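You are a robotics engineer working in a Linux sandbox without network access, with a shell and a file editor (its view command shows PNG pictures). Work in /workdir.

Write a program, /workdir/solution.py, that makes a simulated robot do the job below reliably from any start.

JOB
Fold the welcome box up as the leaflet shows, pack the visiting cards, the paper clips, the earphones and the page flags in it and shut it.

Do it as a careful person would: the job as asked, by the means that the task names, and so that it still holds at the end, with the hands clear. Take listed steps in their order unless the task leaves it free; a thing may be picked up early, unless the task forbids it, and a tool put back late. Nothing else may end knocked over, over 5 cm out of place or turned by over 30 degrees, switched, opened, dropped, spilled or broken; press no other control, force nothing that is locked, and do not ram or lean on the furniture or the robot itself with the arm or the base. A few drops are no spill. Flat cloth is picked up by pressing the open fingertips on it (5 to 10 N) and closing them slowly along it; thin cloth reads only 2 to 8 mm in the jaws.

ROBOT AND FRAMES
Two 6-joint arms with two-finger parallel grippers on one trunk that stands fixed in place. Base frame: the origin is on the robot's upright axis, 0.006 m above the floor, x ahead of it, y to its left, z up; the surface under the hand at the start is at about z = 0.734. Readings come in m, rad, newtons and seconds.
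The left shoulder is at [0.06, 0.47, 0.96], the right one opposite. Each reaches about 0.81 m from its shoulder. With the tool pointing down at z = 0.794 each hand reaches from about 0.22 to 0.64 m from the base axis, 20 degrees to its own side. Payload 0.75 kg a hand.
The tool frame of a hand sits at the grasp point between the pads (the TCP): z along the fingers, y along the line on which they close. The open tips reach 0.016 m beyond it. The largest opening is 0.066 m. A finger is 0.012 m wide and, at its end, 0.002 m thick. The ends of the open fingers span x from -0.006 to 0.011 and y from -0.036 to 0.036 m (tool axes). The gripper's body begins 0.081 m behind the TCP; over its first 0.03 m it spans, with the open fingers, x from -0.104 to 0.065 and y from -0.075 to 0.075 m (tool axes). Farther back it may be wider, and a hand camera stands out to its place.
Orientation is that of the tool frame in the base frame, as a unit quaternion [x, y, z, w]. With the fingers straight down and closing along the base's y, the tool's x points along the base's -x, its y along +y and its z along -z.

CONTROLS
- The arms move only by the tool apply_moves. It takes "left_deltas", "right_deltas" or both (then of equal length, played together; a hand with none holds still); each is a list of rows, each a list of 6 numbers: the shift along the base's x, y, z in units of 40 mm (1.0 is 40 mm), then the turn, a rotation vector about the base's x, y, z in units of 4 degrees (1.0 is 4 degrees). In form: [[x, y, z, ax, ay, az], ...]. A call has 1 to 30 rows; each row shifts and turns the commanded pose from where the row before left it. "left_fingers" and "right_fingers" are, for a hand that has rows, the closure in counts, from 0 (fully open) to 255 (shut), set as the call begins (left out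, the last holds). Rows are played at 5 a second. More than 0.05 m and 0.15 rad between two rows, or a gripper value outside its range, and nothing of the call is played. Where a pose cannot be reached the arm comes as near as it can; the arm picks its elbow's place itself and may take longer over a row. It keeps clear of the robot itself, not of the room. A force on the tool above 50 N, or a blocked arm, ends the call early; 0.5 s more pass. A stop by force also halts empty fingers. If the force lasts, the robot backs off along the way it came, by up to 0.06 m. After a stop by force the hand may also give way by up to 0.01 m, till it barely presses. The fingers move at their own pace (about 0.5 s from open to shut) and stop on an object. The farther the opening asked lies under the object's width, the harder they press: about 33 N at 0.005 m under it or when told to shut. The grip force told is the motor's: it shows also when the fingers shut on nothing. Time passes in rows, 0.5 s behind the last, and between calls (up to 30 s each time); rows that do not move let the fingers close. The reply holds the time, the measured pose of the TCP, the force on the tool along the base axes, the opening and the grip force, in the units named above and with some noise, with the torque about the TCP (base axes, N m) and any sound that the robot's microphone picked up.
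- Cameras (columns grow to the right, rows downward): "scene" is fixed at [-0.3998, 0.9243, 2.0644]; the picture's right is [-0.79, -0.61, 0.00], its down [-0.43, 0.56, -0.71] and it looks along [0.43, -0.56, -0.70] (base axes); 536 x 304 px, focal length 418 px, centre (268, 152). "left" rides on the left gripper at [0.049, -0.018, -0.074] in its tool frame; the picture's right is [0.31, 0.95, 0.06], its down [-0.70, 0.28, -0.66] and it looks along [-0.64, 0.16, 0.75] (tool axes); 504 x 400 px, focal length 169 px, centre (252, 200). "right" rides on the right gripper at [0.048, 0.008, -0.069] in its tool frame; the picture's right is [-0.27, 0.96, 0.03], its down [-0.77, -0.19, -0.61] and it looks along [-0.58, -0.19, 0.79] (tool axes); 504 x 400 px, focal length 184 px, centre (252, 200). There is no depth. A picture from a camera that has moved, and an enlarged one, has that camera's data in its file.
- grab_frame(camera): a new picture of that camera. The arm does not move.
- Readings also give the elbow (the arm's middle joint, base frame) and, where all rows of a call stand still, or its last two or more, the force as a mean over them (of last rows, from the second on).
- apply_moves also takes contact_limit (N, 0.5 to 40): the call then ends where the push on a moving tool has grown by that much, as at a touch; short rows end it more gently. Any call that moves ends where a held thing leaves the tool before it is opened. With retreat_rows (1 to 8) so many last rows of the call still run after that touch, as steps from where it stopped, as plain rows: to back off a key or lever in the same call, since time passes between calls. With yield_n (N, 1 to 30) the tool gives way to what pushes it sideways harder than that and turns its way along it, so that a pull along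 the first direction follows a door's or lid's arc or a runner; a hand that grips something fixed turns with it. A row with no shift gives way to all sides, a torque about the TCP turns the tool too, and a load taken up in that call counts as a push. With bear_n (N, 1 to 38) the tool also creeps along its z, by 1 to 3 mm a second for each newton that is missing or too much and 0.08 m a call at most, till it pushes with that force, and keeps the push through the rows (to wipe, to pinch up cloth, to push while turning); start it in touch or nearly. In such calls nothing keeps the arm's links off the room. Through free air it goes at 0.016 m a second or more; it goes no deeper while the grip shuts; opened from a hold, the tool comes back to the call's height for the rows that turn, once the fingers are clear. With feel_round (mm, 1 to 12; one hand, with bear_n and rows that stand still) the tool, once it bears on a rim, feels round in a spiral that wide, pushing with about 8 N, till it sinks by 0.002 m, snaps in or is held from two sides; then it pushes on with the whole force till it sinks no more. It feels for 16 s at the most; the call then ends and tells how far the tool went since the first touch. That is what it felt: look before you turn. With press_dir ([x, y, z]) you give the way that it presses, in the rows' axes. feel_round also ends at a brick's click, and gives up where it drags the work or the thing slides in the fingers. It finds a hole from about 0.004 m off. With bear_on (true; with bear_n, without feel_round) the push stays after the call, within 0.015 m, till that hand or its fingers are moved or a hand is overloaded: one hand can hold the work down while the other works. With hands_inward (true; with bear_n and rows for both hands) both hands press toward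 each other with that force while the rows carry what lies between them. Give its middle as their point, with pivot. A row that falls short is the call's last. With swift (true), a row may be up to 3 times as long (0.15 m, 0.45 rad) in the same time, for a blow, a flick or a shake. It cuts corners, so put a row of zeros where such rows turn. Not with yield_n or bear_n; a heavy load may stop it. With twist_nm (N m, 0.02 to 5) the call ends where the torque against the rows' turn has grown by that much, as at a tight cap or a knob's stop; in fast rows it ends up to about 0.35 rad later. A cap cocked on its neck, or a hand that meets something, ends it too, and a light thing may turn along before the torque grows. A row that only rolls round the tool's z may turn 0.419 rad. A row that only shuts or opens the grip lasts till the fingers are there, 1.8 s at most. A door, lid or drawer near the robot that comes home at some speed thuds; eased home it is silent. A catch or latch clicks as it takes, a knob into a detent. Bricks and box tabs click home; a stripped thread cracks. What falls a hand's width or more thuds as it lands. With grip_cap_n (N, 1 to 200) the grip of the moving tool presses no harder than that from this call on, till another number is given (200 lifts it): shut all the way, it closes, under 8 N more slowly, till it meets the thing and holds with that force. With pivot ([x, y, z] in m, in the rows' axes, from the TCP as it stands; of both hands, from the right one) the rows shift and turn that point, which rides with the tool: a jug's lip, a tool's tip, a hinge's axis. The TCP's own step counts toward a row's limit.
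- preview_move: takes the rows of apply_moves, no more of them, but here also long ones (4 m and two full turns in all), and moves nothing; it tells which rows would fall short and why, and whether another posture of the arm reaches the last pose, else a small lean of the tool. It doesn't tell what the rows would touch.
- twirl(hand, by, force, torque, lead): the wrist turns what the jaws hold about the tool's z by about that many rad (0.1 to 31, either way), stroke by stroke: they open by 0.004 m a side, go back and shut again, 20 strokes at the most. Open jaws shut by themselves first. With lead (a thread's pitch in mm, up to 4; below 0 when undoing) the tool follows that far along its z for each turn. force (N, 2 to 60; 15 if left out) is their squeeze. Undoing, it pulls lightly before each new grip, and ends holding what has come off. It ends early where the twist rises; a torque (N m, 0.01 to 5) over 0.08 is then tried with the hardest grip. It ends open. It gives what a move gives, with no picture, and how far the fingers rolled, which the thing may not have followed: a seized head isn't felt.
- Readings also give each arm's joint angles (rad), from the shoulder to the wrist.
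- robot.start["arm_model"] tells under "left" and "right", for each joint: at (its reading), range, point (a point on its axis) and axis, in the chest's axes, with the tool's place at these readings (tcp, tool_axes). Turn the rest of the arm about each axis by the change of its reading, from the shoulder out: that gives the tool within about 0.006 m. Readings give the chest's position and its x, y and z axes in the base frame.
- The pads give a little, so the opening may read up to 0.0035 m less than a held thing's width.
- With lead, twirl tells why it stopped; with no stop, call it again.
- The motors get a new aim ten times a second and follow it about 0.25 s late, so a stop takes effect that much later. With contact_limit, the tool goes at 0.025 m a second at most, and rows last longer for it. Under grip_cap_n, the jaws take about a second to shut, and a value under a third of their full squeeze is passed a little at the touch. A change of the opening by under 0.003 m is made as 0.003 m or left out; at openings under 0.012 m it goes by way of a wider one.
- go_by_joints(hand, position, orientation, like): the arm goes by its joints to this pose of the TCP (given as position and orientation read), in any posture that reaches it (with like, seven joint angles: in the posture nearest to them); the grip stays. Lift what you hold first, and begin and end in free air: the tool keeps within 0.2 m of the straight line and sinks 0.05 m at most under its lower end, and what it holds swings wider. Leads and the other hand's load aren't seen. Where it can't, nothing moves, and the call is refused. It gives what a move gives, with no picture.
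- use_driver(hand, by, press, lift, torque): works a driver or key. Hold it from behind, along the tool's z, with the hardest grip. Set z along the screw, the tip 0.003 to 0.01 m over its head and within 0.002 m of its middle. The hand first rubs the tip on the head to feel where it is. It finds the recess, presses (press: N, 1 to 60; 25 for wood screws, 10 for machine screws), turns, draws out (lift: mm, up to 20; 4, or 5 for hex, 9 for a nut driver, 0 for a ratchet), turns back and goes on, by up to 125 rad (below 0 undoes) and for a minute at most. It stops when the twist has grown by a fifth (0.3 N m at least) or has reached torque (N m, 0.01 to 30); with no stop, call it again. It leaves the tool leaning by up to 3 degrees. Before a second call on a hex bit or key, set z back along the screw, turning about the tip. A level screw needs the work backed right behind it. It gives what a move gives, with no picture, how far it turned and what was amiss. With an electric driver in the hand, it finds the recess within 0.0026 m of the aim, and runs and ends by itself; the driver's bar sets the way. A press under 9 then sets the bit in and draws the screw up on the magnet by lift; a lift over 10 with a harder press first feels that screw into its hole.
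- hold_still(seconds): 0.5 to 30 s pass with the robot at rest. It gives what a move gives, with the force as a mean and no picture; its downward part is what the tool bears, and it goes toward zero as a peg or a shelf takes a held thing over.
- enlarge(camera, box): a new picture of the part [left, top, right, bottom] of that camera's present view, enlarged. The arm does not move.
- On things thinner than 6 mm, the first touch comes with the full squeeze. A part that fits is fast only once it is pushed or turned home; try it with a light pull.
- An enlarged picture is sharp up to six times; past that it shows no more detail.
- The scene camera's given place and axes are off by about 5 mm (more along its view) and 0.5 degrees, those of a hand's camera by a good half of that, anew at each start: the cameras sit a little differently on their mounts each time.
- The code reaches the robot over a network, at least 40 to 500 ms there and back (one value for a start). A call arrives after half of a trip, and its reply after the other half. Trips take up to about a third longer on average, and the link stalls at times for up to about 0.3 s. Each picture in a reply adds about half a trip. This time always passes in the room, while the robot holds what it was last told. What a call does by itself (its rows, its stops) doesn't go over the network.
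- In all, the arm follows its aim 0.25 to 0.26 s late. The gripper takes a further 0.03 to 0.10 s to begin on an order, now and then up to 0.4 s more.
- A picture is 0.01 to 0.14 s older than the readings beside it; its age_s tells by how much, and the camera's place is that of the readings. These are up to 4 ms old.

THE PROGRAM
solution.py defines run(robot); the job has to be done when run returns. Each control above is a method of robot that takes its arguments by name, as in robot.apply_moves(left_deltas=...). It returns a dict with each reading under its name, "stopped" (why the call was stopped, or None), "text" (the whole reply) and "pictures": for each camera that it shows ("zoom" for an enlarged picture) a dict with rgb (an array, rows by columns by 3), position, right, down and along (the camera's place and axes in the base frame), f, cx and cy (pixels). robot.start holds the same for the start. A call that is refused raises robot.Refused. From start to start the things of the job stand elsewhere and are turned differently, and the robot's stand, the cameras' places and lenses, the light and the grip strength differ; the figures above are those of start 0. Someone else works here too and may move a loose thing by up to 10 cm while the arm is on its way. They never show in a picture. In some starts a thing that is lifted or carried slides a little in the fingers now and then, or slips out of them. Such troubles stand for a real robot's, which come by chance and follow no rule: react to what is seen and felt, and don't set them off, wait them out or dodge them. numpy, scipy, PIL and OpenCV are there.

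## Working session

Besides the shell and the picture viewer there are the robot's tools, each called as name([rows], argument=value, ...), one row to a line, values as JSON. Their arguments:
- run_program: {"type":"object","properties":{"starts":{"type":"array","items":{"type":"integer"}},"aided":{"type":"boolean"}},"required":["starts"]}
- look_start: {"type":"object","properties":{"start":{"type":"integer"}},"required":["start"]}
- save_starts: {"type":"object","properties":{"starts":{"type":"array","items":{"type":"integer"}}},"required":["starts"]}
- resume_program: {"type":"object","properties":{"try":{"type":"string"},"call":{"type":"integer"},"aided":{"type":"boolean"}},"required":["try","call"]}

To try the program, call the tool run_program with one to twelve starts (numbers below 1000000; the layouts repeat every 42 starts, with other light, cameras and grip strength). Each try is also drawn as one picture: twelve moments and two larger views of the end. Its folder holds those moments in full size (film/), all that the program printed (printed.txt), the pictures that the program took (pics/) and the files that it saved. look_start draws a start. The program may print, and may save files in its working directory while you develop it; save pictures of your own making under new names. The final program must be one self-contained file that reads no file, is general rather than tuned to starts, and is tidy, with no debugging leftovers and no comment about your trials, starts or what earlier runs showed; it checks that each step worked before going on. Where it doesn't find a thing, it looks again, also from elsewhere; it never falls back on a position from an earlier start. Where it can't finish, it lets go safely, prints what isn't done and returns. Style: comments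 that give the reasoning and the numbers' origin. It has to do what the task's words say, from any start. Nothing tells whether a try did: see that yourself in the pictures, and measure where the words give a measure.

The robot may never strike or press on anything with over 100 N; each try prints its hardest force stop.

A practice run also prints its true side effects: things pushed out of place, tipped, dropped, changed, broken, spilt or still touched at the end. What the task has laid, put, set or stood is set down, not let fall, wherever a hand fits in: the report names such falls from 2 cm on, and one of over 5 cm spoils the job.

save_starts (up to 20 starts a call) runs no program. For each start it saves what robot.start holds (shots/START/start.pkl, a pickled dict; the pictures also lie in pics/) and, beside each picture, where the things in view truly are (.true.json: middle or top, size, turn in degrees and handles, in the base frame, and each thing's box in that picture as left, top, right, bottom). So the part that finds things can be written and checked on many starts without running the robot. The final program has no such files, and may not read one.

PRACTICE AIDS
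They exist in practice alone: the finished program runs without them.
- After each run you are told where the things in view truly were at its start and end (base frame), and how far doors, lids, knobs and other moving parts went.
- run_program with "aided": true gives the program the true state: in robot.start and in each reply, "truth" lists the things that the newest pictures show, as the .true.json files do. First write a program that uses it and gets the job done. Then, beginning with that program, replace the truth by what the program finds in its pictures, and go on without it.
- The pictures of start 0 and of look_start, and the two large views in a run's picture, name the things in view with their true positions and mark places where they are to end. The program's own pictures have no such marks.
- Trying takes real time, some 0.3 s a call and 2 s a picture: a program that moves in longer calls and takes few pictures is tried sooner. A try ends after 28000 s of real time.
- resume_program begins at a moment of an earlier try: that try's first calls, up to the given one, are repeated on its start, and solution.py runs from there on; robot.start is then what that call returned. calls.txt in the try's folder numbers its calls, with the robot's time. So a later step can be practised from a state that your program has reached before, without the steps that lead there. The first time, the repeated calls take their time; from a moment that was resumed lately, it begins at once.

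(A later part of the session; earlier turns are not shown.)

```bash
cd /workdir && cat src/a_motion.py
```

```text
from collections import defaultdict, namedtuple
from itertools import product

import cv2
import numpy as np
from scipy import ndimage, optimize
from scipy.spatial.transform import Rotation

# ======================================================================== geometry
# Lengths are in mm, angles in degrees and forces in N; only joint angles are in rad.

EX, EY, EZ = np.eye(3)
ZERO = np.zeros(3)
norm = np.linalg.norm


class Trouble(Exception):
    """A step has not worked."""


def until(done, attempts, trouble):
    """Yields the attempts one by one for as long as done() is false."""
    for attempt in attempts:
        if done():
            return
        yield attempt
    if not done():
        raise Trouble(trouble)


def unit(vector):
    return np.asarray(vector, float) / norm(vector)


def sin(degrees):
    return np.sin(np.radians(degrees))


def cos(degrees):
    return np.cos(np.radians(degrees))


def spin(vector):
    """The matrix of a rotation vector (rad)."""
    return cv2.Rodrigues(np.asarray(vector, float))[0]


def spin_of(matrix):
    return Rotation.from_matrix(matrix).as_rotvec()


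def turn(axis, degrees):
    return spin(unit(axis) * np.radians(degrees))


def tool(heading, lean_x=0.0, lean_y=0.0):
    """Tool axes: fingers down, tool x toward `heading`, then the hand leaned toward +y and +x."""
    return turn(EY, lean_x) @ turn(EX, -lean_y) @ turn(EZ, heading) @ np.diag([1.0, -1.0, -1.0])


def camera_pose(picture):
    axes = np.transpose([picture[name] for name in ('right', 'down', 'along')])
    return 1000 * np.array(picture['position']), spin(spin_of(axes))


class Frame:
    """A level frame. With `hand` = -1 it is a mirror image, so one set of moves serves both ways round."""

    def __init__(self, origin=ZERO, yaw=0.0, hand=1):
        self.origin, self.yaw, self.hand = np.array(origin, float), yaw, hand
        self.mirror = np.diag([1.0, hand, 1.0])
        self.axes = turn(EZ, yaw) @ self.mirror

    def to_base(self, points):
        return self.origin + np.asarray(points, float) @ self.axes.T

    def from_base(self, points):
        return (points - self.origin) @ self.axes

    def tool_to_base(self, axes):
        return self.axes @ axes @ self.mirror

    def moved(self, x, y, yaw=0.0):
        return Frame(self.to_base([x, y, 0.0]), self.yaw + self.hand * yaw, self.hand)


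# ======================================================================== the arms

# Link lengths and joint ranges as in robot.start["arm_model"]; the two arms are mirror images.
SHOULDER = np.array([60.0, -470.0, 960.0])
UPPER_ARM, FOREARM, HAND = np.array([60.0, 0.0, 300.0]), 300.0, 199.7
# Each joint acts as a spring (N m / rad) with dry friction. SAG is how far the arm's weight pulls a
# joint from its command (rad / N m), FRICTION how far the command must lead before the joint moves
# (rad, plus a part that grows with the load). All are the slopes of reading against command.
STIFFNESS = np.array([80.0, 265.0, 227.0, 78.0, 37.0, 10.4])
SAG = np.array([0.0, 2.25, 2.7, 24.0, 10.0, 0.0]) / 1000
FRICTION = np.array([5.2, 3.0, 4.0, 2.1, 1.8, 4.9]) / 1000
LOAD_FRICTION = np.array([0.0, 1.2, 1.2, 0.0, 0.0, 0.0]) / 1000
WIDE = 66.0                   # the largest opening
TIPS = (2.0, 0.0, 16.0)       # the middle between the fingertips, in tool axes


class Posture:
    """Forward kinematics of one arm (side +1 is the left), with the torques of its own weight."""

    def __init__(self, side, q):
        waist = spin(EZ * q[0])
        upper = waist @ spin(EY * q[1])
        fore = upper @ spin(EY * (q[2] - np.pi / 2))
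        rolled = fore @ spin(EX * q[3])
        bent = rolled @ spin(EY * q[4])
        elbow = SHOULDER + upper @ UPPER_ARM
        wrist = elbow + FOREARM * fore[:, 0]
        tcp = wrist + HAND * bent[:, 0]
        mirror = np.diag([1.0, -side, 1.0])
        self.tcp = mirror @ tcp
        self.axes = mirror @ bent @ spin(EX * q[5]) @ spin(EY * np.pi / 2) @ mirror
        self.joint_axes = -side * np.array([EZ, waist[:, 1], waist[:, 1], fore[:, 0], rolled[:, 1], bent[:, 0]]) @ mirror
        self.joint_points = np.array([SHOULDER, SHOULDER, elbow, wrist, wrist, wrist]) @ mirror
        # Upper arm, forearm and hand as point masses (kg); each loads the joints before it.
        masses = (((SHOULDER + elbow) / 2, 0.8, 2), (elbow + 0.45 * (wrist - elbow), 1.1, 3), (wrist + 0.42 * (tcp - wrist), 0.8, 6))
        self.weight = sum(-9.81 * kg * self.levers(mirror @ at)[:, 2] * (np.arange(6) < joints) for at, kg, joints in masses)

    def levers(self, point):
        """How `point` moves for a turn of each joint (m / rad), and so each joint's torque per N there."""
        return np.cross(self.joint_axes, point - self.joint_points) / 1000


def joint_angles(side, tcp, axes):
    """Inverse kinematics with the elbow up and the wrist bent down; None if out of reach."""
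    mirror = np.diag([1.0, -side, 1.0])
    axes = mirror @ axes @ mirror
    wrist = mirror @ tcp - HAND * axes[:, 2] - SHOULDER
    a, b, d = norm(UPPER_ARM), FOREARM, norm(wrist)
    if not abs(a - b) < d < a + b:
        return None
    waist, rise = np.arctan2(wrist[1], wrist[0]), np.arcsin(wrist[2] / d)
    shoulder = np.arctan2(UPPER_ARM[2], UPPER_ARM[0]) - rise - np.arccos((a * a + d * d - b * b) / (2 * a * d))
    slope = rise - np.arccos((b * b + d * d - a * a) / (2 * b * d))
    m = (spin(EZ * waist) @ spin(-EY * slope)).T @ axes @ spin(-EY * np.pi / 2)
    return np.array([waist, shoulder, np.pi / 2 - slope - shoulder,
                     np.arctan2(m[1, 0], -m[2, 0]), np.arccos(min(m[0, 0], 1.0)), np.arctan2(m[0, 1], m[0, 2])])


def strain(side, tcp, axes):
    """How awkward a pose is: 0 if easy; from 1 on, the elbow or the wrist is nearly straight or a joint at its end."""
    q = joint_angles(side, tcp, axes)
    if q is None:
        return 99.0
    excess = np.array([(1.0 - q[2]) / 0.5, (0.7 - q[4]) / 0.4, (abs(q[3]) - 2.0) / 0.9, (abs(q[5]) - 2.5) / 0.4]).clip(0)
    return (excess ** 2 + excess ** 6).sum() / 2


# A place on a path, in the box's frame: the tool point `tip` is to be at `point` and to press with `force`.
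Aim = namedtuple('Aim', 'point axes tip force', defaults=(TIPS, ZERO))


class Arm:
    """One arm: where it truly is, and which commands take it to an aim with a given force.

    The joints are too soft to be told a pose and believed. Every command is therefore the wanted
    joint angles plus the stretch that weight, friction and the wanted force will take from them.
    """

    def __init__(self, rig, name, side):
        self.rig, self.name, self.side = rig, name, side
        # Errors of the readings, found by calibrate(): joint zeros (rad), the joints' unread give
        # under load (rad / N m), the shoulder's place (mm), and the camera's seat (mm, rad).
        self.zero, self.give, self.shift, self.seat = np.zeros(6), np.zeros(6), np.zeros(3), np.zeros(6)
        self.read(rig.robot.start)
        (tcp, axes), camera = self.reading, camera_pose(rig.robot.start['pictures'][name])
        self.mount = (camera[0] - tcp) @ axes, axes.T @ camera[1]
        self.sent = self.resting_command()[0], tool(180)     # it starts with a command to point straight down
        self.tip, self.way = np.array(TIPS), np.zeros(6)
        self.aim_here()

    def read(self, reply):
        self.reading = 1000 * np.array(reply[self.name + '_position']), Rotation.from_quat(reply[self.name + '_orientation']).as_matrix()
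        self.opening = 1000 * reply[self.name + '_opening']
        # The pose is read more finely than the joints, so the joints are taken from it where they agree.
        coarse, fine = np.delete(reply[self.name + '_joint angles'], 2), joint_angles(self.side, *self.reading)
        self.q = fine if fine is not None and abs(fine - coarse).max() < 0.1 else coarse

    def true_pose(self, q=None):
        q = self.q if q is None else q
        posture = Posture(self.side, q + self.zero + self.give * Posture(self.side, q).weight)
        return posture.tcp + self.shift, posture.axes

    def resting_command(self):
        """The command under which the arm stays where it is, as at the start and after a stop."""
        posture = Posture(self.side, self.q - SAG * Posture(self.side, self.q).weight)
        return posture.tcp, posture.axes

    def aim_here(self):
        (self.tcp, self.axes), self.force, self.q_aim = self.true_pose(), ZERO, self.q

    def where(self):
        """The true place, in the box's frame, of the tool point that was last aimed with."""
        tcp, axes = self.true_pose()
        return self.rig.frame.from_base(tcp + axes @ self.tip)

    def lag(self):
        return self.aim().point - self.where()

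    def aim(self):
        frame = self.rig.frame
        return Aim(frame.from_base(self.tcp + self.axes @ self.tip), frame.axes.T @ self.axes @ frame.mirror,
                   frame.mirror @ self.tip, self.force @ frame.axes)

    def command(self, way=1.0):
        """The pose to send so that the arm comes to its aim; `way` scales the lead against friction."""
        posture = Posture(self.side, self.q_aim)
        friction = (FRICTION + LOAD_FRICTION * abs(posture.weight)) * self.way * way
        push = posture.levers(posture.tcp + posture.axes @ self.tip) @ self.force / STIFFNESS
        stretched = Posture(self.side, self.q_aim - SAG * posture.weight + friction + push)
        return stretched.tcp, stretched.axes

    def follow(self, aims, step=30.0, opening=None, **options):
        self.rig.follow({self: aims}, step, {} if opening is None else {self: opening}, **options)

    def leg(self, aim, step, frame):
        """The straight way to an aim: how many rows it needs, and a function that aims at a part of it."""
        self.tip = frame.mirror @ aim.tip
        point, axes, force = self.tcp + self.axes @ self.tip, self.axes, self.force
        shift, change = frame.to_base(aim.point) - point, frame.axes @ aim.force - force
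        swing = spin_of(frame.tool_to_base(aim.axes) @ axes.T)
        # 0.1 rad and 3 N a row leave room under the robot's limits for the added stretch.
        rows = int(np.ceil(max(norm(shift) / step, norm(swing) / 0.1, norm(change) / 3.0, 1)))
        return rows, lambda part: self.set_aim(point + part * shift, spin(part * swing) @ axes, force + part * change)

    def set_aim(self, point, axes, force):
        tcp = point - axes @ self.tip
        q = joint_angles(self.side, tcp - self.shift, axes)
        if q is None:
            raise Trouble('the %s arm cannot reach that far' % self.name)
        q = q - self.zero - self.give * Posture(self.side, q).weight
        # The lead against friction changes sides once a joint has gone back by an encoder step (1.5 mrad).
        self.way = np.clip(self.way + (q - self.q_aim) / 0.0008, -1, 1)
        self.tcp, self.axes, self.force, self.q_aim = tcp, axes, force, q

    def go(self, axes, *points, tip=TIPS, force=ZERO, **options):
        self.follow([Aim(point, axes, tip, force) for point in points], **options)

    def swing(self, axes, point, tip=TIPS, frame=None, opening=None):
        """Goes through free air with all joints turning evenly, so that the wrist turns the way that it can."""
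        frame = frame or self.rig.frame
        axes, tip = frame.tool_to_base(axes), frame.mirror @ tip
        goal = joint_angles(self.side, frame.to_base(point) - axes @ tip, axes)
        if goal is None:
            raise Trouble('the %s arm cannot reach that far' % self.name)
        postures = [Posture(self.side, q) for q in np.linspace(joint_angles(self.side, self.tcp, self.axes), goal, 5)[[1, 2, 3, 4, 4, 4]]]
        self.follow([Aim(posture.tcp + posture.axes @ tip, posture.axes, tip) for posture in postures], 45, opening, frame=Frame())

    def nudge(self, *shifts, force=None, **options):
        """Goes through shifts that count from the present aim."""
        aim = self.aim()
        force = aim.force if force is None else force
        self.follow([aim._replace(point=aim.point + shift, force=force) for shift in shifts], **options)

    def settle(self, within=2.0):
        """In free air: shakes the friction out of the joints and trims away the error that is left.

        The robot's own commanded pose cannot be read, and it creeps by a mm or so in every long move.
        """
        for _ in range(4):
            self.way = np.where(self.way < 0, -1.0, 1.0)
            self.rig.play({self: [self.command(way) for way in (-0.9, -0.9, 1.0, 1.0)]})
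            wanted = Posture(self.side, self.q_aim)
            miss, twist = self.reading[0] - wanted.tcp, spin_of(self.reading[1] @ wanted.axes.T)
            # About 1 mm of a miss is the grain of encoders and motors, so small misses are trimmed by half only.
            gain = 0.5 if norm(miss) < 4 else 0.9
            self.sent = self.sent[0] + gain * miss, spin(0.5 * twist) @ self.sent[1]
            if norm(miss) < within:
                break

    def touch(self, direction=-EZ, reach=8.0):
        """From about 6 mm before a surface, goes on until the tip stays behind its aim; tells whether it did."""
        direction = unit(direction)
        self.nudge(9 * direction, step=2.0)
        for _ in range(int(reach / 2)):
            if self.lag() @ direction > 2.0:
                return True
            self.nudge(2 * direction, step=1.0)
        return False

    def press(self, force):
        """Presses with this force from where the tip is. No joint moves, so friction opposes the change of force."""
        point, change = self.rig.frame.to_base(self.where()), self.rig.frame.axes @ force - self.force
        self.set_aim(point, self.axes, self.force)
        self.way = np.clip(Posture(self.side, self.q).levers(point) @ change / (STIFFNESS * FRICTION), -1, 1)
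        self.nudge(ZERO, force=np.array(force, float))

    def give_way(self, directions, limit=12.0):
        """Lets the aim follow the tip along these directions, so that the force there is the one asked."""
        free, gone = np.array([unit(d) for d in directions]), ZERO
        for _ in range(7):
            lag = -free.T @ free @ self.lag()
            gone = gone + lag
            if norm(lag) < 0.7 or norm(gone) > limit:
                break
            self.nudge(lag)
        return norm(gone) <= limit

    def insist(self, directions, most, within=1.5):
        """Raises the force along these directions, to `most` at most, until the tip is at its aim."""
        free = np.array([unit(d) for d in directions])
        for _ in range(6):
            aim = self.aim()
            miss = free @ self.lag()
            if norm(miss) < within:
                return True
            levers = Posture(self.side, self.q_aim).levers(self.tcp + self.axes @ self.tip) @ self.rig.frame.axes
            more = free @ np.linalg.inv(levers.T @ (levers / STIFFNESS[:, None])) @ free.T @ miss / 1000
            # Less than 1 N more is lost in friction; more than 3 N at once may overshoot.
            old = free @ aim.force
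            new = old + more * np.clip(norm(more), 1.0, 3.0) / norm(more)
            if norm(new) > most:
                if norm(old) > most - 0.1:
                    break
                new *= most / norm(new)
            self.nudge(ZERO, force=aim.force + free.T @ (new - old))
        return False


class Rig:
    """The robot: both arms, the frame that they work in, and the arm that holds the box down."""

    def __init__(self, robot):
        self.robot, self.frame, self.holder, self.sounds = robot, Frame(), None, []
        self.arms = Arm(self, 'left', 1), Arm(self, 'right', -1)

    def take(self, reply):
        for arm in self.arms:
            arm.read(reply)
        for line in reply['text'].splitlines():
            if line.startswith('heard:'):
                self.sounds += line[6:].replace(',', ' ').split()

    def wait(self, seconds):
        self.take(self.robot.hold_still(seconds=seconds))

    def follow(self, paths, step=30.0, openings=None, frame=None, **options):
        """Takes some arms through equally many aims each, together, `step` mm a row at most."""
        rows = {arm: [] for arm in [*paths, self.holder] if arm}
        for aims in zip(*paths.values()):
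            legs = [arm.leg(aim, step, frame or self.frame) for arm, aim in zip(paths, aims)]
            count = max(length for length, _ in legs)
            for part in np.arange(1, count + 1) / count:
                for _, aim_at in legs:
                    aim_at(part)
                if self.holder and self.holder not in paths:
                    # The holding arm is as soft as the pushing one: it has to push back, or the box wanders.
                    self.holder.force = np.append(-0.8 * next(iter(paths)).force[:2], self.holder.force[2])
                for arm in rows:
                    rows[arm].append(arm.command())
        self.play(rows, openings, **options)

    def play(self, rows, openings=None, **options):
        """Sends a list of commanded poses for each of some arms, 30 rows a call."""
        fingers = {arm.name + '_fingers': int(round(255 * (1 - np.clip(width / WIDE, 0, 1)))) for arm, width in (openings or {}).items()}
        poses, restarts = list(zip(*rows.values())), 0
        while poses:
            steps, reached = [], []
            while len(reached) < len(poses) and len(steps) < 30:
                goal = poses[len(reached)]
                moves = [(tcp - arm.sent[0], spin_of(axes @ arm.sent[1].T)) for arm, (tcp, axes) in zip(rows, goal)]
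                # A row may be 50 mm and 0.15 rad long; a longer way is gone in parts.
                parts = np.ceil(max(max(norm(shift) / 48, norm(swing) / 0.145, 1) for shift, swing in moves))
                steps.append([np.append(shift / 40, np.degrees(swing) / 4) / parts for shift, swing in moves])
                for arm, (shift, swing) in zip(rows, moves):
                    arm.sent = arm.sent[0] + shift / parts, spin(swing / parts) @ arm.sent[1]
                if parts == 1:
                    reached.append(len(steps))
            deltas = {arm.name + '_deltas': [step[i].tolist() for step in steps] for i, arm in enumerate(rows)}
            reply = self.robot.apply_moves(**deltas, **fingers, **options)
            self.take(reply)
            done, stop = len(reached), reply['stopped']
            if stop:
                for arm in rows:
                    arm.sent = arm.resting_command()
                restarts += 1
                if 'left the tool' not in stop or restarts > 4:
                    for arm in rows:
                        arm.aim_here()
                    raise Trouble(stop)
                # Card that springs from between the fingers also counts as a lost load: just go on.
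                row = int(stop.split('row ')[1].split()[0])
                done = sum(end < row for end in reached)
            poses = poses[done:]
```

```bash
cd /workdir && sed -n 1,420p src/d_fold.py
```

```text
# ======================================================================== folding

# A panel as the hand meets it: a point under its hinge, the way from there to its free edge, and how far that is.
Leaf = namedtuple('Leaf', 'name hinge out length')
SIDE_WALLS = [('side', side) for side in (-1, 1)]
FRONT_WALLS = ['front wall', 'wall top', 'inner wall']
BACK_WALL = Leaf('back wall', 81.5 * EY, EY, 49.1)
LID_HINGE = np.array([0.0, 81.5, 50.6])       # with the back wall upright
WALL_GRIP = np.array([0.0, -78.0, 15.0])      # the fingertips when they hold the finished front wall
ROLL_X = 38.0       # the inner wall is rolled off-centre, which leaves room for the other hand on its top
LID_WORK_Y = -105.0     # with the tray slid this far, the back hand reaches behind the lid and the front hand onto it
FLAP_HAND, FLAP_TIP = tool(270, 0, -45), (-4, 0, 16)      # the front hand at the flap, and its foremost corner


def low_corner(axes, across=0.0):
    """The corner of a fingertip (12 mm wide) that is nearest the table."""
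    return TIPS[0] + (6.0 if axes[2, 0] < 0 else -6.0), across, TIPS[2]


def outer_tip(axes, leaf):
    """The low corner of the open finger that is farther from the hinge."""
    return low_corner(axes, WIDE / 2 * np.sign(axes[:, 1] @ leaf.out))


def sweep(arm, leaf, axes, tip, stations, step=5.0):
    """Takes the tip round a hinge; a station is (angle, radius, force toward the hinge, force onward)."""
    aims = []
    for angle, radius, inward, onward in stations:
        spoke, ahead = cos(angle) * leaf.out + sin(angle) * EZ, cos(angle) * EZ - sin(angle) * leaf.out
        aims.append(Aim(leaf.hinge + radius * spoke, axes, tip, onward * ahead - inward * spoke))
    arm.follow(aims, step)
    return ahead


def bearing(angle):
    """The direction that lies this far from upright toward the box's front."""
    return np.array([0.0, -sin(angle), cos(angle)])


class Job:
    """The steps of the job. Each goes by the angles that were last seen, so it can be begun again."""

    def __init__(self, rig):
        self.rig, self.eyes = rig, Eyes(rig)
        self.angles, self.packer = self.eyes.angles, Packer(rig, self.eyes)
        self.back = self.front = self.home = None

    # ---------------------------------------------------------------- what the steps share

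    def end(self, arm):
        return 1 if arm is self.back else -1

    def inspect(self, arm, *creases, y=120):
        """Looks down on the box with a free hand: it creeps under every push, and its creases spring back.

        A list among the creases names two in a row, which are measured together.
        """
        chains = [names if isinstance(names, list) else [names] for names in creases]
        for higher in (0, 30, 60):
            views = []
            for x in (-45, 30):
                arm.swing(tool(180, 0, (14 + higher / 6) * self.end(arm)), (x, (y + higher) * self.end(arm), 170 + higher), opening=WIDE)
                views.append(self.eyes.view(arm))
            seen = self.eyes.track(views, sum(chains, []))
            for names in chains:
                self.eyes.measure(views, names)
            if seen:
                return views
        raise Trouble('the box is not to be seen')

    def hold(self, arm, y, lean, opening=WIDE, flipped=False):
        """Holds the card down at (0, y), with the hand leaning toward its own side, out of the other's way.

        With a friction of 0.6 at both table and fingers, 24 N stand the other hand's hardest push.
        """
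        if self.rig.holder:
            self.let_go(self.rig.holder, 0 if self.rig.holder is arm else 100)
        axes = tool(90 * self.end(arm) * (-1 if flipped else 1), 0, lean * self.end(arm))
        arm.swing(axes, (0, y, 100), low_corner(axes), opening=opening)
        arm.nudge(-91 * EZ)
        arm.settle()
        if not arm.touch():
            raise Trouble('there is no card under the holding hand')
        arm.press(-24 * EZ)
        self.rig.holder = arm

    def let_go(self, arm, away=100):
        self.rig.holder = None
        arm.nudge(ZERO, 90 * EZ, 110 * EZ + away * self.end(arm) * EY, force=ZERO)

    def pry(self, arm, leaf, axes, least=9, push=15, lift=4, y=120):
        """Bends a flat panel up by `least` degrees or more, so that a fingertip fits under its edge.

        No tip slides under 3 mm card. But a pad pressed on the card's edge takes it along by friction,
        and a crease bent by 40 degrees keeps about 12.
        """
        tip = outer_tip(axes, leaf)
        # The tip has to land close by: it sticks on the table, and over a long slide it jumps the edge.
        attempts = (3.0, 0), (4.5, 2), (2.0, 4), (3.0, 7), (6.0, 4), (3.0, 7)
        for gap, harder in until(lambda: self.angles[leaf.name] >= least, attempts, 'a panel would not come off the table'):
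            spot, inward = leaf.hinge + (leaf.length + gap) * leaf.out, push + harder
            arm.swing(axes, spot + 80 * EZ, tip, opening=WIDE)
            arm.nudge(-74 * EZ)
            arm.settle()
            # The blank may overhang the table, and then there is nothing to rest the tip on.
            rest = -4 * EZ if arm.touch(reach=4) else ZERO
            arm.go(axes, spot + max(arm.where()[2], -1.5) * EZ, tip=tip, force=rest)
            arm.nudge(-2 * leaf.out, force=rest - 7 * leaf.out)
            arm.give_way([leaf.out])
            if (spot - arm.where()) @ leaf.out < gap + 8:
                arm.nudge(ZERO, force=rest / 2 - inward * leaf.out)
                arm.give_way([leaf.out])
                felt = leaf._replace(hinge=arm.where() - leaf.length * leaf.out)
                # A crease resists most at about 20 degrees and then gives, so the push eases off from there.
                sweep(arm, felt, axes, tip, [(10, leaf.length, inward, lift), (28, leaf.length, inward, lift + 1),
                                             (40, leaf.length, 0.8 * inward, lift), (40, leaf.length, 0.8 * inward, lift),
                                             (35, leaf.length + 8, 0, 0)], 4)
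            else:
                arm.go(axes, spot + 8 * leaf.out + 5 * EZ, tip=tip)
            arm.nudge(70 * EZ)
            self.angles[leaf.name] = 20
            self.inspect(arm, leaf.name, y=y)

    def fold(self, arm, leaf, axes, over, y=120):
        """Folds a pried panel to `over` degrees and holds it there; the crease keeps 0.7 of what exceeds 22."""
        tip, edge, radius = outer_tip(axes, leaf), leaf.length, leaf.length - 10
        arm.swing(axes, leaf.hinge + (edge + 5) * leaf.out + 80 * EZ, tip, opening=WIDE)
        arm.nudge(-76 * EZ)
        arm.settle(1.2)
        # Only a low edge has to be wedged up with a push.
        wedge = np.interp(self.angles[leaf.name], (15, 30), (1, 0))
        sweep(arm, leaf, axes, tip, [(4, edge - 5, 3 * wedge, 0), (15, edge - 5, 5 * wedge, 3), (30, edge - 7, 4 * wedge, 4), (45, radius, 1, 4)], 4)
        ahead = sweep(arm, leaf, axes, tip, [(angle, radius, 0, 3) for angle in [*np.arange(60, over - 5, 15), over]])
        arm.insist([ahead], 6, within=3)
        self.rig.wait(15)       # the crease goes on setting for about that long
        sweep(arm, leaf, axes, tip, [(over - 20, radius + 4, 0, 0), (min(over - 20, 110), edge, 0, 0), (80, edge + 8, 0, 0)], 10)
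        arm.go(axes, leaf.hinge + 15 * leaf.out + 90 * EZ, tip=tip)
        self.angles[leaf.name] = 0.7 * (over - 18)
        self.inspect(arm, leaf.name, y=y)

    # ---------------------------------------------------------------- making ready

    def look(self):
        self.eyes.find_blank()
        self.eyes.calibrate()
        frame = self.rig.frame
        self.back, self.front = self.rig.arms[::frame.hand]
        self.home = Frame([WORK_X, 0, frame.origin[2]], 0, frame.hand)

    def make_room(self):
        """Clears the parts of the table that the blank passes over on its way to the work place."""
        swept = [np.float32([frame.to_base(panel.outline)[:, :2] for frame in (self.rig.frame, self.home)]) for panel in BLANK.values()]
        self.packer.clear([cv2.convexHull(corners.reshape(-1, 2)) for corners in swept])

    def drag(self):
        """Slides the flat blank to the work place, with the corners of the fingertips in its two slots.

        Pressing on the card is not enough: it may cling to the table more than to the fingers.
        """
        rig, arm, slots = self.rig, self.front, np.array([0.0, -75.3, 1.0])

        def there():
            return norm(rig.frame.origin - self.home.origin) < 8 and abs(rig.frame.yaw) < 2.5

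        for _ in until(there, range(6), 'the blank could not be slid to the work place'):
            start = rig.frame
            shift, yaw = start.from_base(self.home.origin), -start.yaw * start.hand
            way = [start.moved(*part * shift[:2], part * yaw) for part in np.linspace(0, 1, 5)]
            axes = min((tool(heading, 0, lean) for heading in (90, 270) for lean in (-35, -45, 25)), key=lambda axes: max(
                strain(arm.side, frame.to_base(slots - 16 * axes[:, 2]), frame.tool_to_base(axes)) for frame in way))
            arm.swing(axes, slots + 60 * EZ, low_corner(axes), opening=WIDE)
            arm.nudge(-53 * EZ)
            arm.settle(1.2)
            arm.touch()
            arm.press(-6 * EZ)
            arm.nudge(*[ZERO] * 6, opening=0, grip_cap_n=14)
            if arm.opening > 54:        # the card between the slots is 59 mm wide
                held = arm.where()
                arm.follow([Aim(frame.to_base(held + 5 * EZ), frame.tool_to_base(axes), low_corner(axes)) for frame in way], 5, frame=Frame())
                rig.frame = self.home
                arm.nudge(-4 * EZ)
            arm.nudge(ZERO, ZERO, ZERO, ZERO, 20 * EZ, 60 * EZ, force=ZERO, opening=WIDE, grip_cap_n=200)
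            self.inspect(arm, y=60)

    # ---------------------------------------------------------------- leaflet 2 and 3: sides and ears

    def fold_sides(self):
        arm = self.back
        grips = [(Leaf(('side', side), np.array([86.5 * side, 55, 0]), side * EX, 49.3), tool(90, 10 * side, 23 + 13 * side)) for side in (-1, 1)]
        for least in until(lambda: min(self.angles[name] for name in SIDE_WALLS) > 64, (9, 14, 18), 'a side would not stay up'):
            if min(self.angles[name] for name in SIDE_WALLS) < least:
                # Prying pushes hard: unless it is held on the line of the push, the blank turns away.
                self.hold(self.front, 30, 45)
                self.inspect(arm, y=180)
                for leaf, axes in grips:
                    self.pry(arm, leaf, axes, least, y=180)
            self.hold(self.front, -52, 45)
            self.inspect(arm)
            for leaf, axes in grips:
                if self.angles[leaf.name] < 74:
                    self.fold(arm, leaf, axes, 132)       # at 135 the ears meet the flat walls

    def fold_ear(self, arm, side, over):
        """Turns an ear in round its upright crease.

        Pushed at its top, the ear would lean the side wall in and jam on the table. So the flat inner face of
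        one finger starts it low down, and the hand then turns so that the finger's edge takes it on.
        """
        end = self.end(arm)

        def axes(angle):
            return tool(end * (90 + side * np.clip(15 + angle / 2, 0, 45)), 10 * side * np.clip(1.5 - angle / 90, 0, 1),
                        end * (28 if side > 0 else 8 + angle / 10))

        def station(angle, radius, height, across=15):
            return Aim((side * (90 - radius * sin(angle)), end * (78 + radius * cos(angle)), height), axes(angle), (3, across * side * end, 16))

        tip = 3, WIDE / 2 * side * end, 16
        arm.swing(axes(-30), (126 * side, 122 * end, 90), tip, opening=WIDE)
        arm.go(axes(-30), (124 * side, 122 * end, 35), (116 * side, 122 * end, 14), tip=tip)
        arm.settle()
        arm.follow([station(-5, 44, 13, WIDE / 2)], 8)
        arm.follow([station(angle, 44 + angle / 22, 13 + angle / 12) for angle in [*range(20, over, 14), over]], 8, opening=30)
        self.rig.wait(12)
        arm.follow([station(over - 30, 48, 28), station(75, 46, 35), station(70, 44, 90)], 15)

    def fold_ears(self):
        for arm, kind, holding in ((self.back, 'back ear', (self.front, -52, 45)), (self.front, 'front ear', (self.back, 30, 38, 0))):
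            for side in (-1, 1):
                for over in until(lambda: self.angles[kind, side] > 60, (125, 130, 130), 'an ear would not stay in'):
                    if self.rig.holder is not holding[0]:
                        self.hold(*holding)
                        self.inspect(arm)
                    self.fold_ear(arm, side, over)
                    self.angles[kind, side] = 82
                    self.inspect(arm, ('side', side), (kind, side))

    # ---------------------------------------------------------------- leaflet 4 and 5: the double front wall

    def push_wall_upright(self, y, push):
        """From under the inner wall, spreads the fingers till the lower one holds the front wall's outside at `y`.

        Pushed at the far end alone, the weak crease at the wall's top would bend instead of the one at its foot.
        """
        arm = self.front
        # The fingers open at once, so they do it in steps: else the upper one would jump the inner wall's edge.
        for point, lean, opening in (((-142, 60), 40, 16), ((-130, 67), 50, 33), ((-115, 72), 60, 50), ((-95, 76), 66, 50)):
            arm.go(tool(180, 0, -lean), (ROLL_X, *point), tip=(3, opening / 2, 16), force=2 * EY, step=5, opening=opening)
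        arm.go(tool(180, 0, -66), (ROLL_X, y, 39), tip=(3, -25, 16), force=push * EY, step=4)
        arm.insist([EY], 13, within=2.5)

    def raise_front_wall(self):
        arm, axes = self.front, tool(180, 0, -30)
        for least in until(lambda: self.angles['front wall'] > 33, (9, 14, 18), 'the front wall would not come up'):
            if self.rig.holder is not self.back:
                self.hold(self.back, 30, 38, 0)
                self.inspect(arm)
            self.pry(arm, Leaf('wall top', -112 * EY, -EY, 72.3), tool(180, 0, -12), least, push=10, lift=2)
            arm.swing(axes, (ROLL_X, -205, 50), opening=0)
            arm.go(axes, (ROLL_X, -195, 3))
            arm.settle(1.5)
            sweep(arm, Leaf('front wall', np.array([ROLL_X, -81.6, 0.0]), -EY, 102.7), axes, TIPS, [(2, 98, 2, 0), (15, 96, 3, 2), (30, 91, 2, 2)])
            self.push_wall_upright(-81, 6)
            self.rig.wait(12)
            arm.nudge(-50 * EY, -90 * EY + 40 * EZ, force=ZERO, step=10)
            self.angles.update({'front wall': 52, 'wall top': 23, 'inner wall': 5})
            self.let_go(self.back, 40)
            self.inspect(arm, 'front wall')

    def pin_ears(self):
        """Lays one finger on each back ear; drawn together, the ears hold both sides upright and the box down."""
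        arm, axes, flank = self.back, tool(90, 0, 58), (22.4, 0, -29)
        arm.swing(axes, (0, 84, 110), flank, opening=WIDE)
        arm.nudge(-44 * EZ)
        arm.settle()
        arm.go(axes, (0, 84, 48), tip=flank, force=(0, -2, -8), step=3)
        for opening in (60, 54, 48, 42, 38):
            arm.go(axes, (0, 70 + opening / 5, arm.where()[2] - 2), tip=flank, force=(0, -2, -15), step=3, opening=opening)
        # The ears turn on their creases, so only the table's friction keeps the box from sliding.
        arm.press((0, -2, -27))
        if not 32 < arm.where()[2] < 43:        # 38 with the sides upright
            raise Trouble('the fingers have missed the back ears')
        self.rig.holder = arm

    def roll_inner_wall(self):
        """One finger holds the front wall up from outside while the other turns the inner wall over the ears."""
        arm, wall = self.front, 86
        ridge = np.array([ROLL_X, -81.6, CARD / 2]) + 49.3 * bearing(90 - wall)
        arm.go(tool(180, 0, -40), (ROLL_X, -185, 55))
        self.push_wall_upright(ridge[1] - 1, 3)
        # The bends of the two top creases, and a lean that keeps the outer finger below the wall's top.
        for top, inner, lean in ((42, 13, 53), (60, 15, 38), (77, 15, 26), (90, 20, 20), (92, 38, 14), (92, 53, 8), (92, 64, 5)):
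            ahead = bearing(-wall - top - inner)
            point = ridge + 6.5 * bearing(90 - wall - top) + 35 * bearing(90 - wall - top - inner) - 2 * ahead
            opening = (point[1] - ridge[1] + 2.5) / cos(lean)
            arm.go(tool(180, 0, -lean), point, tip=(3, opening / 2, 16), force=3 * ahead + 2 * EY, step=4, opening=opening)
            if not arm.insist([EY, EZ], 11, within=3) and norm(arm.lag()) > 16:
                raise Trouble('the inner wall has jammed')

    def pinch_walls(self):
        arm = self.front

        def tilt(angle, y, **options):
            arm.go(tool(180, 0, -angle), *[(ROLL_X, y, np.clip(arm.where()[2], 5, 12))] * 5, force=-3 * EZ, **options)

        for _ in range(6):
            for down in range(10, 28, 3):
                arm.go(tool(180, 0, -4), (ROLL_X, -73, np.clip(arm.where()[2] - 2, 8, 22)), force=-down * EZ, step=3, opening=23)
                if arm.where()[2] < 10:
                    break
            tilt(-3, -74)
            tilt(-3, -76, opening=0)
            for angle in (2, 6, 9, 2):
                tilt(angle, -78)
                if 6 < arm.opening < 9.5 and arm.where()[2] < 14:
                    arm.go(tool(180), arm.where(), force=-8 * EZ)
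                    self.rig.frame = self.rig.frame.moved(0, arm.where()[1] + 78.4)
                    return
        raise Trouble('the tabs did not get over their slots')

    def tabs_are_in(self):
        return self.rig.sounds.count('click') >= 2

    def press_tabs(self):
        """The back hand presses on the wall's top while the front hand eases its pinch.

        The fingertips' 12 mm edge lies level across the top, so that it neither slides off nor misses the inner wall.
        """
        arm, axes, down = self.back, tool(90, -27, 4), -EZ
        self.let_go(arm, 0)
        arm.go(axes, (-60, 30, 100), (-60, -30, 75), (-60, -76, 70), step=15, opening=0)
        arm.settle(1.2)
        arm.nudge(-10 * EZ, step=4)
        arm.touch()
        # The pinch takes the tabs half a mm past their slots. They spring back into them, if not at once,
        # then when the push, and with it their friction on the base, is eased.
        for newtons in (14, 18, 22, 22):
            arm.press(newtons * down)
            self.front.nudge(*[ZERO] * 5, force=ZERO, opening=13)
            if not self.tabs_are_in():
                arm.press(4 * down)
                arm.press((newtons + 4) * down)
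            if self.tabs_are_in():
                break
            self.front.nudge(*[ZERO] * 5, opening=0)
        arm.press(23 * down)
        self.rig.wait(10)
        self.let_go(arm, 150)
        self.release_wall()

    def lock_front_wall(self):
        self.front.swing(tool(180, 0, -40), (ROLL_X, -195, 110), opening=0)
        self.pin_ears()
        self.angles.update(dict.fromkeys(FRONT_WALLS, 45))       # as they would rest if let go
        self.rig.sounds.clear()
        self.roll_inner_wall()
        self.pinch_walls()
        self.press_tabs()
        self.angles.update(dict.fromkeys(FRONT_WALLS + SIDE_WALLS + [('front ear', -1), ('front ear', 1)], 90))
        self.eyes.park(self.back)
        self.inspect(self.front, y=60)
        if not self.tabs_are_in():
            raise Trouble('the tabs have not clicked into their slots')

    # ---------------------------------------------------------------- leaflet 6 and 7: back wall, wings and flap

    def grip_wall(self, y):
        """The front hand takes the tray by its double wall and slides it to `y` from the work place."""
        arm, axes = self.front, tool(180, -8)
        arm.swing(axes, WALL_GRIP + 95 * EZ, opening=36)
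        arm.nudge(-50 * EZ)
        arm.settle()
        arm.go(axes, WALL_GRIP, step=10)
        arm.nudge(*[ZERO] * 4, opening=3)
        if not 6 < arm.opening < 12:      # the wall is 9.5 mm thick
            raise Trouble('the hand missed the front wall')
        self.rig.frame = self.home.moved(0, y)
        arm.go(axes, WALL_GRIP, step=10)

    def release_wall(self):
        self.rig.holder = None
        self.front.nudge(ZERO, ZERO, force=ZERO, opening=36)
        self.front.nudge(100 * EZ)

    def tuck_ears(self):
        """Bends the back ears fully in: the back wall jams under any that stands out."""
        arm = self.back
        self.grip_wall(LID_WORK_Y)
        self.inspect(arm, ('back ear', -1), ('back ear', 1))
        for side in (1, -1):
            def station(angle, height=28):
                return side * (88 - 46 * sin(angle)), 78 + 46 * cos(angle), height

            axes, self.angles['back ear', side] = tool(90, 0, 24 + 4 * side), self.angles['back ear', side] - 10
            for over in until(lambda: self.angles['back ear', side] > 82, (140, 146, 150), 'an ear would not stay in'):
                arm.swing(axes, station(35, 110), opening=0)
                arm.go(axes, station(35))
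                arm.settle()
                arm.go(axes, *map(station, (55, 75, 90, 105, 120, 130, over)), step=6)
                self.rig.wait(12)
                arm.go(axes, *map(station, (110, 80, 55)), station(55, 110), step=12)
                self.angles['back ear', side] = 90
                self.inspect(arm, ('back ear', side))

    def lift_lid(self):
        """The front hand rocks the gripped tray forward, so that the other gets its fingers under the lid."""
        arm, axes, edge = self.back, tool(180, 0, 70), -83.0 * EY

        def rocked(tilt):
            return Aim(edge + turn(EX, tilt) @ (WALL_GRIP - edge), turn(EX, tilt) @ tool(180, -8))

        arm.swing(axes, (0, 350, 150), opening=0)
        arm.go(axes, (0, 345, 95))
        self.front.follow([rocked(tilt) for tilt in (10, 20, 28)], 5)
        arm.go(axes, (0, 330, 62), (0, 258, 62), step=12)
        self.front.follow([rocked(tilt) for tilt in (20, 10, 0)], 5)
        self.release_wall()
```

```bash
cd /workdir && sed -n 420,620p src/d_fold.py; cat src/f_main.py
```

```text
    def get_behind_lid(self):
        """From under the lid's end, lifts the lid so steeply that the hand's rail passes behind it."""
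        upper = 2, 30, 16
        self.back.go(tool(180, 0, 70), (0, 205, 100), step=8)
        self.back.go(tool(180, 0, 70), (0, 175, 100), step=8)
        self.back.go(tool(180, 0, 70), (0, 160, 120), (0, 135, 85), tip=upper, step=6, opening=60)
        self.back.go(tool(180, 0, 60), (0, 130, 70), tip=upper, step=6)

    def raise_back_wall(self, gripped=False):
        arm, axes, wall, tip = self.back, tool(180, 0, 41), BACK_WALL, (2, 1, 16)
        for push in until(lambda: self.angles['back wall'] > 25, (13, 17, 21), 'the back wall would not come up'):
            if not gripped:
                self.grip_wall(LID_WORK_Y)
            gripped = False
            self.lift_lid()
            self.hold(self.front, -18, 26, flipped=True)
            self.get_behind_lid()
            arm.follow([Aim((0, 138, 28), tool(180, 0, 46), tip), Aim((0, 138, 6), axes, tip)], 6, opening=0)
            arm.settle()
            arm.go(axes, (0, 138, 2), tip=tip)
            # Of the two creases in a row, the one that gives first takes the whole bend. If that was the
            # lid's, the wall still lies flat and has to be pried up by its edge.
            if arm.touch(-wall.out, reach=4):
                arm.press(-push * wall.out)
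                arm.give_way([wall.out])
                felt = wall._replace(hinge=arm.where() - wall.length * wall.out)
                sweep(arm, felt, axes, tip, [(angle, wall.length, push * (1 - angle / 150), 5) for angle in (10, 25, 40, 55, 70)], 4)
            sweep(arm, wall, axes, tip, [(60, 42, 0, 1), (83, 38, 0, 4)], 4)
            self.rig.wait(8)
            sweep(arm, wall, tool(180, 0, 55), tip, [(70, 52, 0, 0), (35, 65, 0, 0), (25, 260, 0, 0)], 15)
            self.let_go(self.front, 0)
            self.angles.update({'back wall': 45, 'lid': 10})
            self.inspect(self.front, ['back wall', 'lid'], y=30)

    def fold_back_wall(self):
        self.tuck_ears()
        self.raise_back_wall(gripped=True)

    def lay_lid(self):
        """Lays the creased back wall and the lid down again: only on the table can the lid's panels be creased."""
        arm, axes = self.back, tool(90, 0, 8)
        self.hold(self.front, -18, 26, flipped=True)
        arm.swing(axes, (-112, 290, 210), opening=0)
        arm.go(axes, (-112, 100, 210), (-105, 100, 160), (-100, 150, 155), (-95, 190, 130), (-60, 220, 100), (0, 165, 65), (0, 112, 45), step=15)
        sweep(arm, BACK_WALL, axes, TIPS, [(angle, 43, 0, -4) for angle in (45, 30, 15, 5)], 4)
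        arm.press(-10 * EZ)
        self.rig.wait(10)
        arm.follow([Aim((0, 135, 20), axes), Aim((0, 265, 12), tool(90, 0, 30))], 15)
        self.angles.update({'back wall': 0, 'lid': 0})

    def fold_lid_panels(self):
        arm = self.back
        if self.angles['back wall'] + self.angles['lid'] > 10:
            self.lay_lid()
        self.hold(self.front, 156, 30, flipped=True)
        arm.nudge(120 * EZ + 60 * EY)
        self.inspect(arm, y=310)
        panels = [(Leaf(('wing', side), np.array([82.0 * side, 248, 0]), side * EX, 41.3), tool(270, 10 * side, 18 + 6 * side), 157, 81)
                  for side in (1, -1)] + [(Leaf('flap', 283.5 * EY, EY, 42), tool(180, 0, 14), 118, 58)]
        for leaf, axes, over, least in panels:
            for more in until(lambda: self.angles[leaf.name] > least, (0, 5, 9, 9), 'a panel of the lid would not stay up'):
                # The wings are pried nearer the holding hand, for the sake of the line of the push.
                self.pry(arm, leaf._replace(hinge=leaf.hinge - 25 * abs(leaf.out[0]) * EY), axes, 9 + more, y=310)
                self.fold(arm, leaf, axes, over + more * (self.angles[leaf.name] > least - 15), y=310)
        self.let_go(self.front, 0)

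    def stand_lid_up(self):
        self.raise_back_wall()
        self.eyes.park(self.back)
        self.grip_wall(0)
        self.release_wall()
        self.inspect(self.front, ['back wall', 'lid'], y=60)

    # ---------------------------------------------------------------- packing

    def pack(self):
        packer = self.packer
        packer.slots = packer.slots or packer.arrange()
        for _ in until(lambda: not packer.missing, range(8), 'not all four packs lie in the box'):
            packer.put_in(next(slot for slot in packer.slots if slot.name in packer.missing))
            packer.take_stock(self.inspect(self.front, y=30))

    # ---------------------------------------------------------------- leaflet 8: shutting

    def tip_lid(self, *angles):
        """The lower finger holds the back wall upright while the upper one tips the lid forward."""
        lower = np.array([0, 83.0, 38.0])
        for angle in angles:
            span = LID_HINGE + turn(EX, angle) @ [0, CARD / 2, 48] - lower
            axes = tool(180, 0, np.degrees(np.arctan2(span[2], -span[1])))
            self.back.go(axes, lower, tip=(2, norm(span) / 2, 16), force=(0, -7, -3), step=4, opening=norm(span))

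    def brace(self):
        """Sets the front hand against the front wall, so that the other cannot push the box away."""
        arm = self.front
        arm.swing(FLAP_HAND, (0, -135, 100), FLAP_TIP, opening=WIDE)
        arm.go(FLAP_HAND, (0, -125, 40), (0, -95, 30), tip=FLAP_TIP)
        arm.settle()
        arm.go(FLAP_HAND, (0, -83.5, 30), tip=FLAP_TIP, step=3)
        self.rig.holder = arm

    def sight_lid(self, expected):
        """The front hand backs off and looks at the lid from the front; gives its angle from upright."""
        self.front.go(FLAP_HAND, (0, -125, self.front.where()[2]), (0, -135, 100), tip=FLAP_TIP, step=8)
        self.angles.update({'back wall': 89, 'lid': expected})
        self.eyes.measure([self.eyes.view(self.front)], ['lid'])
        return self.angles['lid'] - 1

    def tuck_flap(self, angle):
        """With the lid tipped to `angle`, pushes the flap in and leads it down behind the front wall."""
        back, front = self.back, self.front
        self.tip_lid(30, 42, 54, angle)
        self.rig.holder = None
        back.press((0, -1, -3))
        front.nudge(-15 * EY, force=ZERO, step=2)
        lid = self.sight_lid(angle + 4)
        if lid > 72:        # any lower, the flap's edge does not clear the wall
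            return False
        # Pushed straight toward the lid's hinge, the flap bends and the lid stays where it is.
        line = unit(153 * bearing(lid) + 22 * bearing(lid + self.angles['flap']))
        front.go(FLAP_HAND, LID_HINGE + 185 * line, tip=FLAP_TIP)
        front.settle()
        front.go(FLAP_HAND, LID_HINGE + 147 * line, tip=FLAP_TIP, step=4)
        held = back.aim()
        self.rig.follow({front: [Aim(point, FLAP_HAND, FLAP_TIP, np.array([0, 2, -2])) for point in ((0, -65, 77), (0, -68, 64))],
                         back: [held._replace(axes=turn(EX, part * (76 - lid)) @ held.axes) for part in (0.5, 1)]}, 3, {back: 54})
        front.nudge(-25 * EY, force=ZERO, step=8)
        rest, self.angles['flap'] = self.angles['flap'], 94
        # From 77 degrees on, the flap's edge was below the wall's top when it was let go.
        inside = self.sight_lid(81) >= 77
        self.angles['flap'] = rest
        return inside

    def shut(self):
        back, front = self.back, self.front

        def is_shut():
            return self.angles['back wall'] > 80 and self.angles['back wall'] + self.angles['lid'] > 173

        for _ in until(is_shut, range(3), 'the lid would not stay shut'):
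            self.brace()
            back.swing(tool(180, 0, 70), (0, 320, 150), opening=0)
            back.go(tool(180, 0, 70), (0, 310, 75), (0, 250, 70), step=12)
            self.get_behind_lid()
            back.go(tool(180, 0, 60), (0, 125, 38), tip=(2, 30, 16), step=6)
            back.settle()
            for angle in (60, 56, 62, 52):
                if self.tuck_flap(angle):
                    front.go(FLAP_HAND, (0, -85, 115), (0, -53, 110), tip=FLAP_TIP, step=15)
                    front.go(FLAP_HAND, (0, -53, 58), tip=FLAP_TIP, step=3)
                    front.insist([EZ], 10)
                    self.rig.wait(20)
                    break
                self.brace()
            self.rig.holder = None
            back.nudge(ZERO, 20 * EY + 20 * EZ, 230 * EY + 70 * EZ, force=ZERO, step=8)
            self.let_go(front)
            self.eyes.park(back)
            self.rig.wait(20)       # the flap holds the lid by friction alone, so give it time to creep
            self.inspect(front, ['back wall', 'lid'], y=60)

    # ---------------------------------------------------------------- the whole job

    def stand_clear(self):
        """Both hands ease off, open, rise and go aside."""
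        self.rig.holder = None
        for arm in sorted(self.rig.arms, key=lambda arm: -arm.where()[2]):
            try:
                arm.aim_here()
                arm.nudge(ZERO, ZERO, ZERO, opening=arm.opening + 12, grip_cap_n=200)
                arm.nudge(max(130 - arm.where()[2], 0) * EZ, step=10)
                self.eyes.park(arm)
            except Trouble as trouble:
                print('While standing clear:', trouble)

    def attempt(self, step):
        for again in range(3):
            try:
                if again and self.front:
                    self.inspect(self.front, y=60)
                step()
                return True
            except Trouble as trouble:
                print('Trouble:', trouble)
                self.stand_clear()
        return False

    def do(self):
        steps = [('find the blank', self.look), ('make room for it', self.make_room), ('slide it to the work place', self.drag),
                 ('fold the sides up', self.fold_sides), ('fold the ears in', self.fold_ears),
                 ('fold the front wall up', self.raise_front_wall), ('lock its tabs', self.lock_front_wall), ('fold the back wall up', self.fold_back_wall),
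                 ("fold the lid's wings and flap", self.fold_lid_panels), ('stand the lid up', self.stand_lid_up),
                 ('pack the four things', self.pack), ('shut the lid', self.shut)]
        while steps and self.attempt(steps[0][1]):
            steps.pop(0)
        self.stand_clear()
        print('Not done: ' + '; '.join(name for name, _ in steps) if steps else 'The box is folded, packed and shut.')


def run(robot):
    Job(Rig(robot)).do()
```

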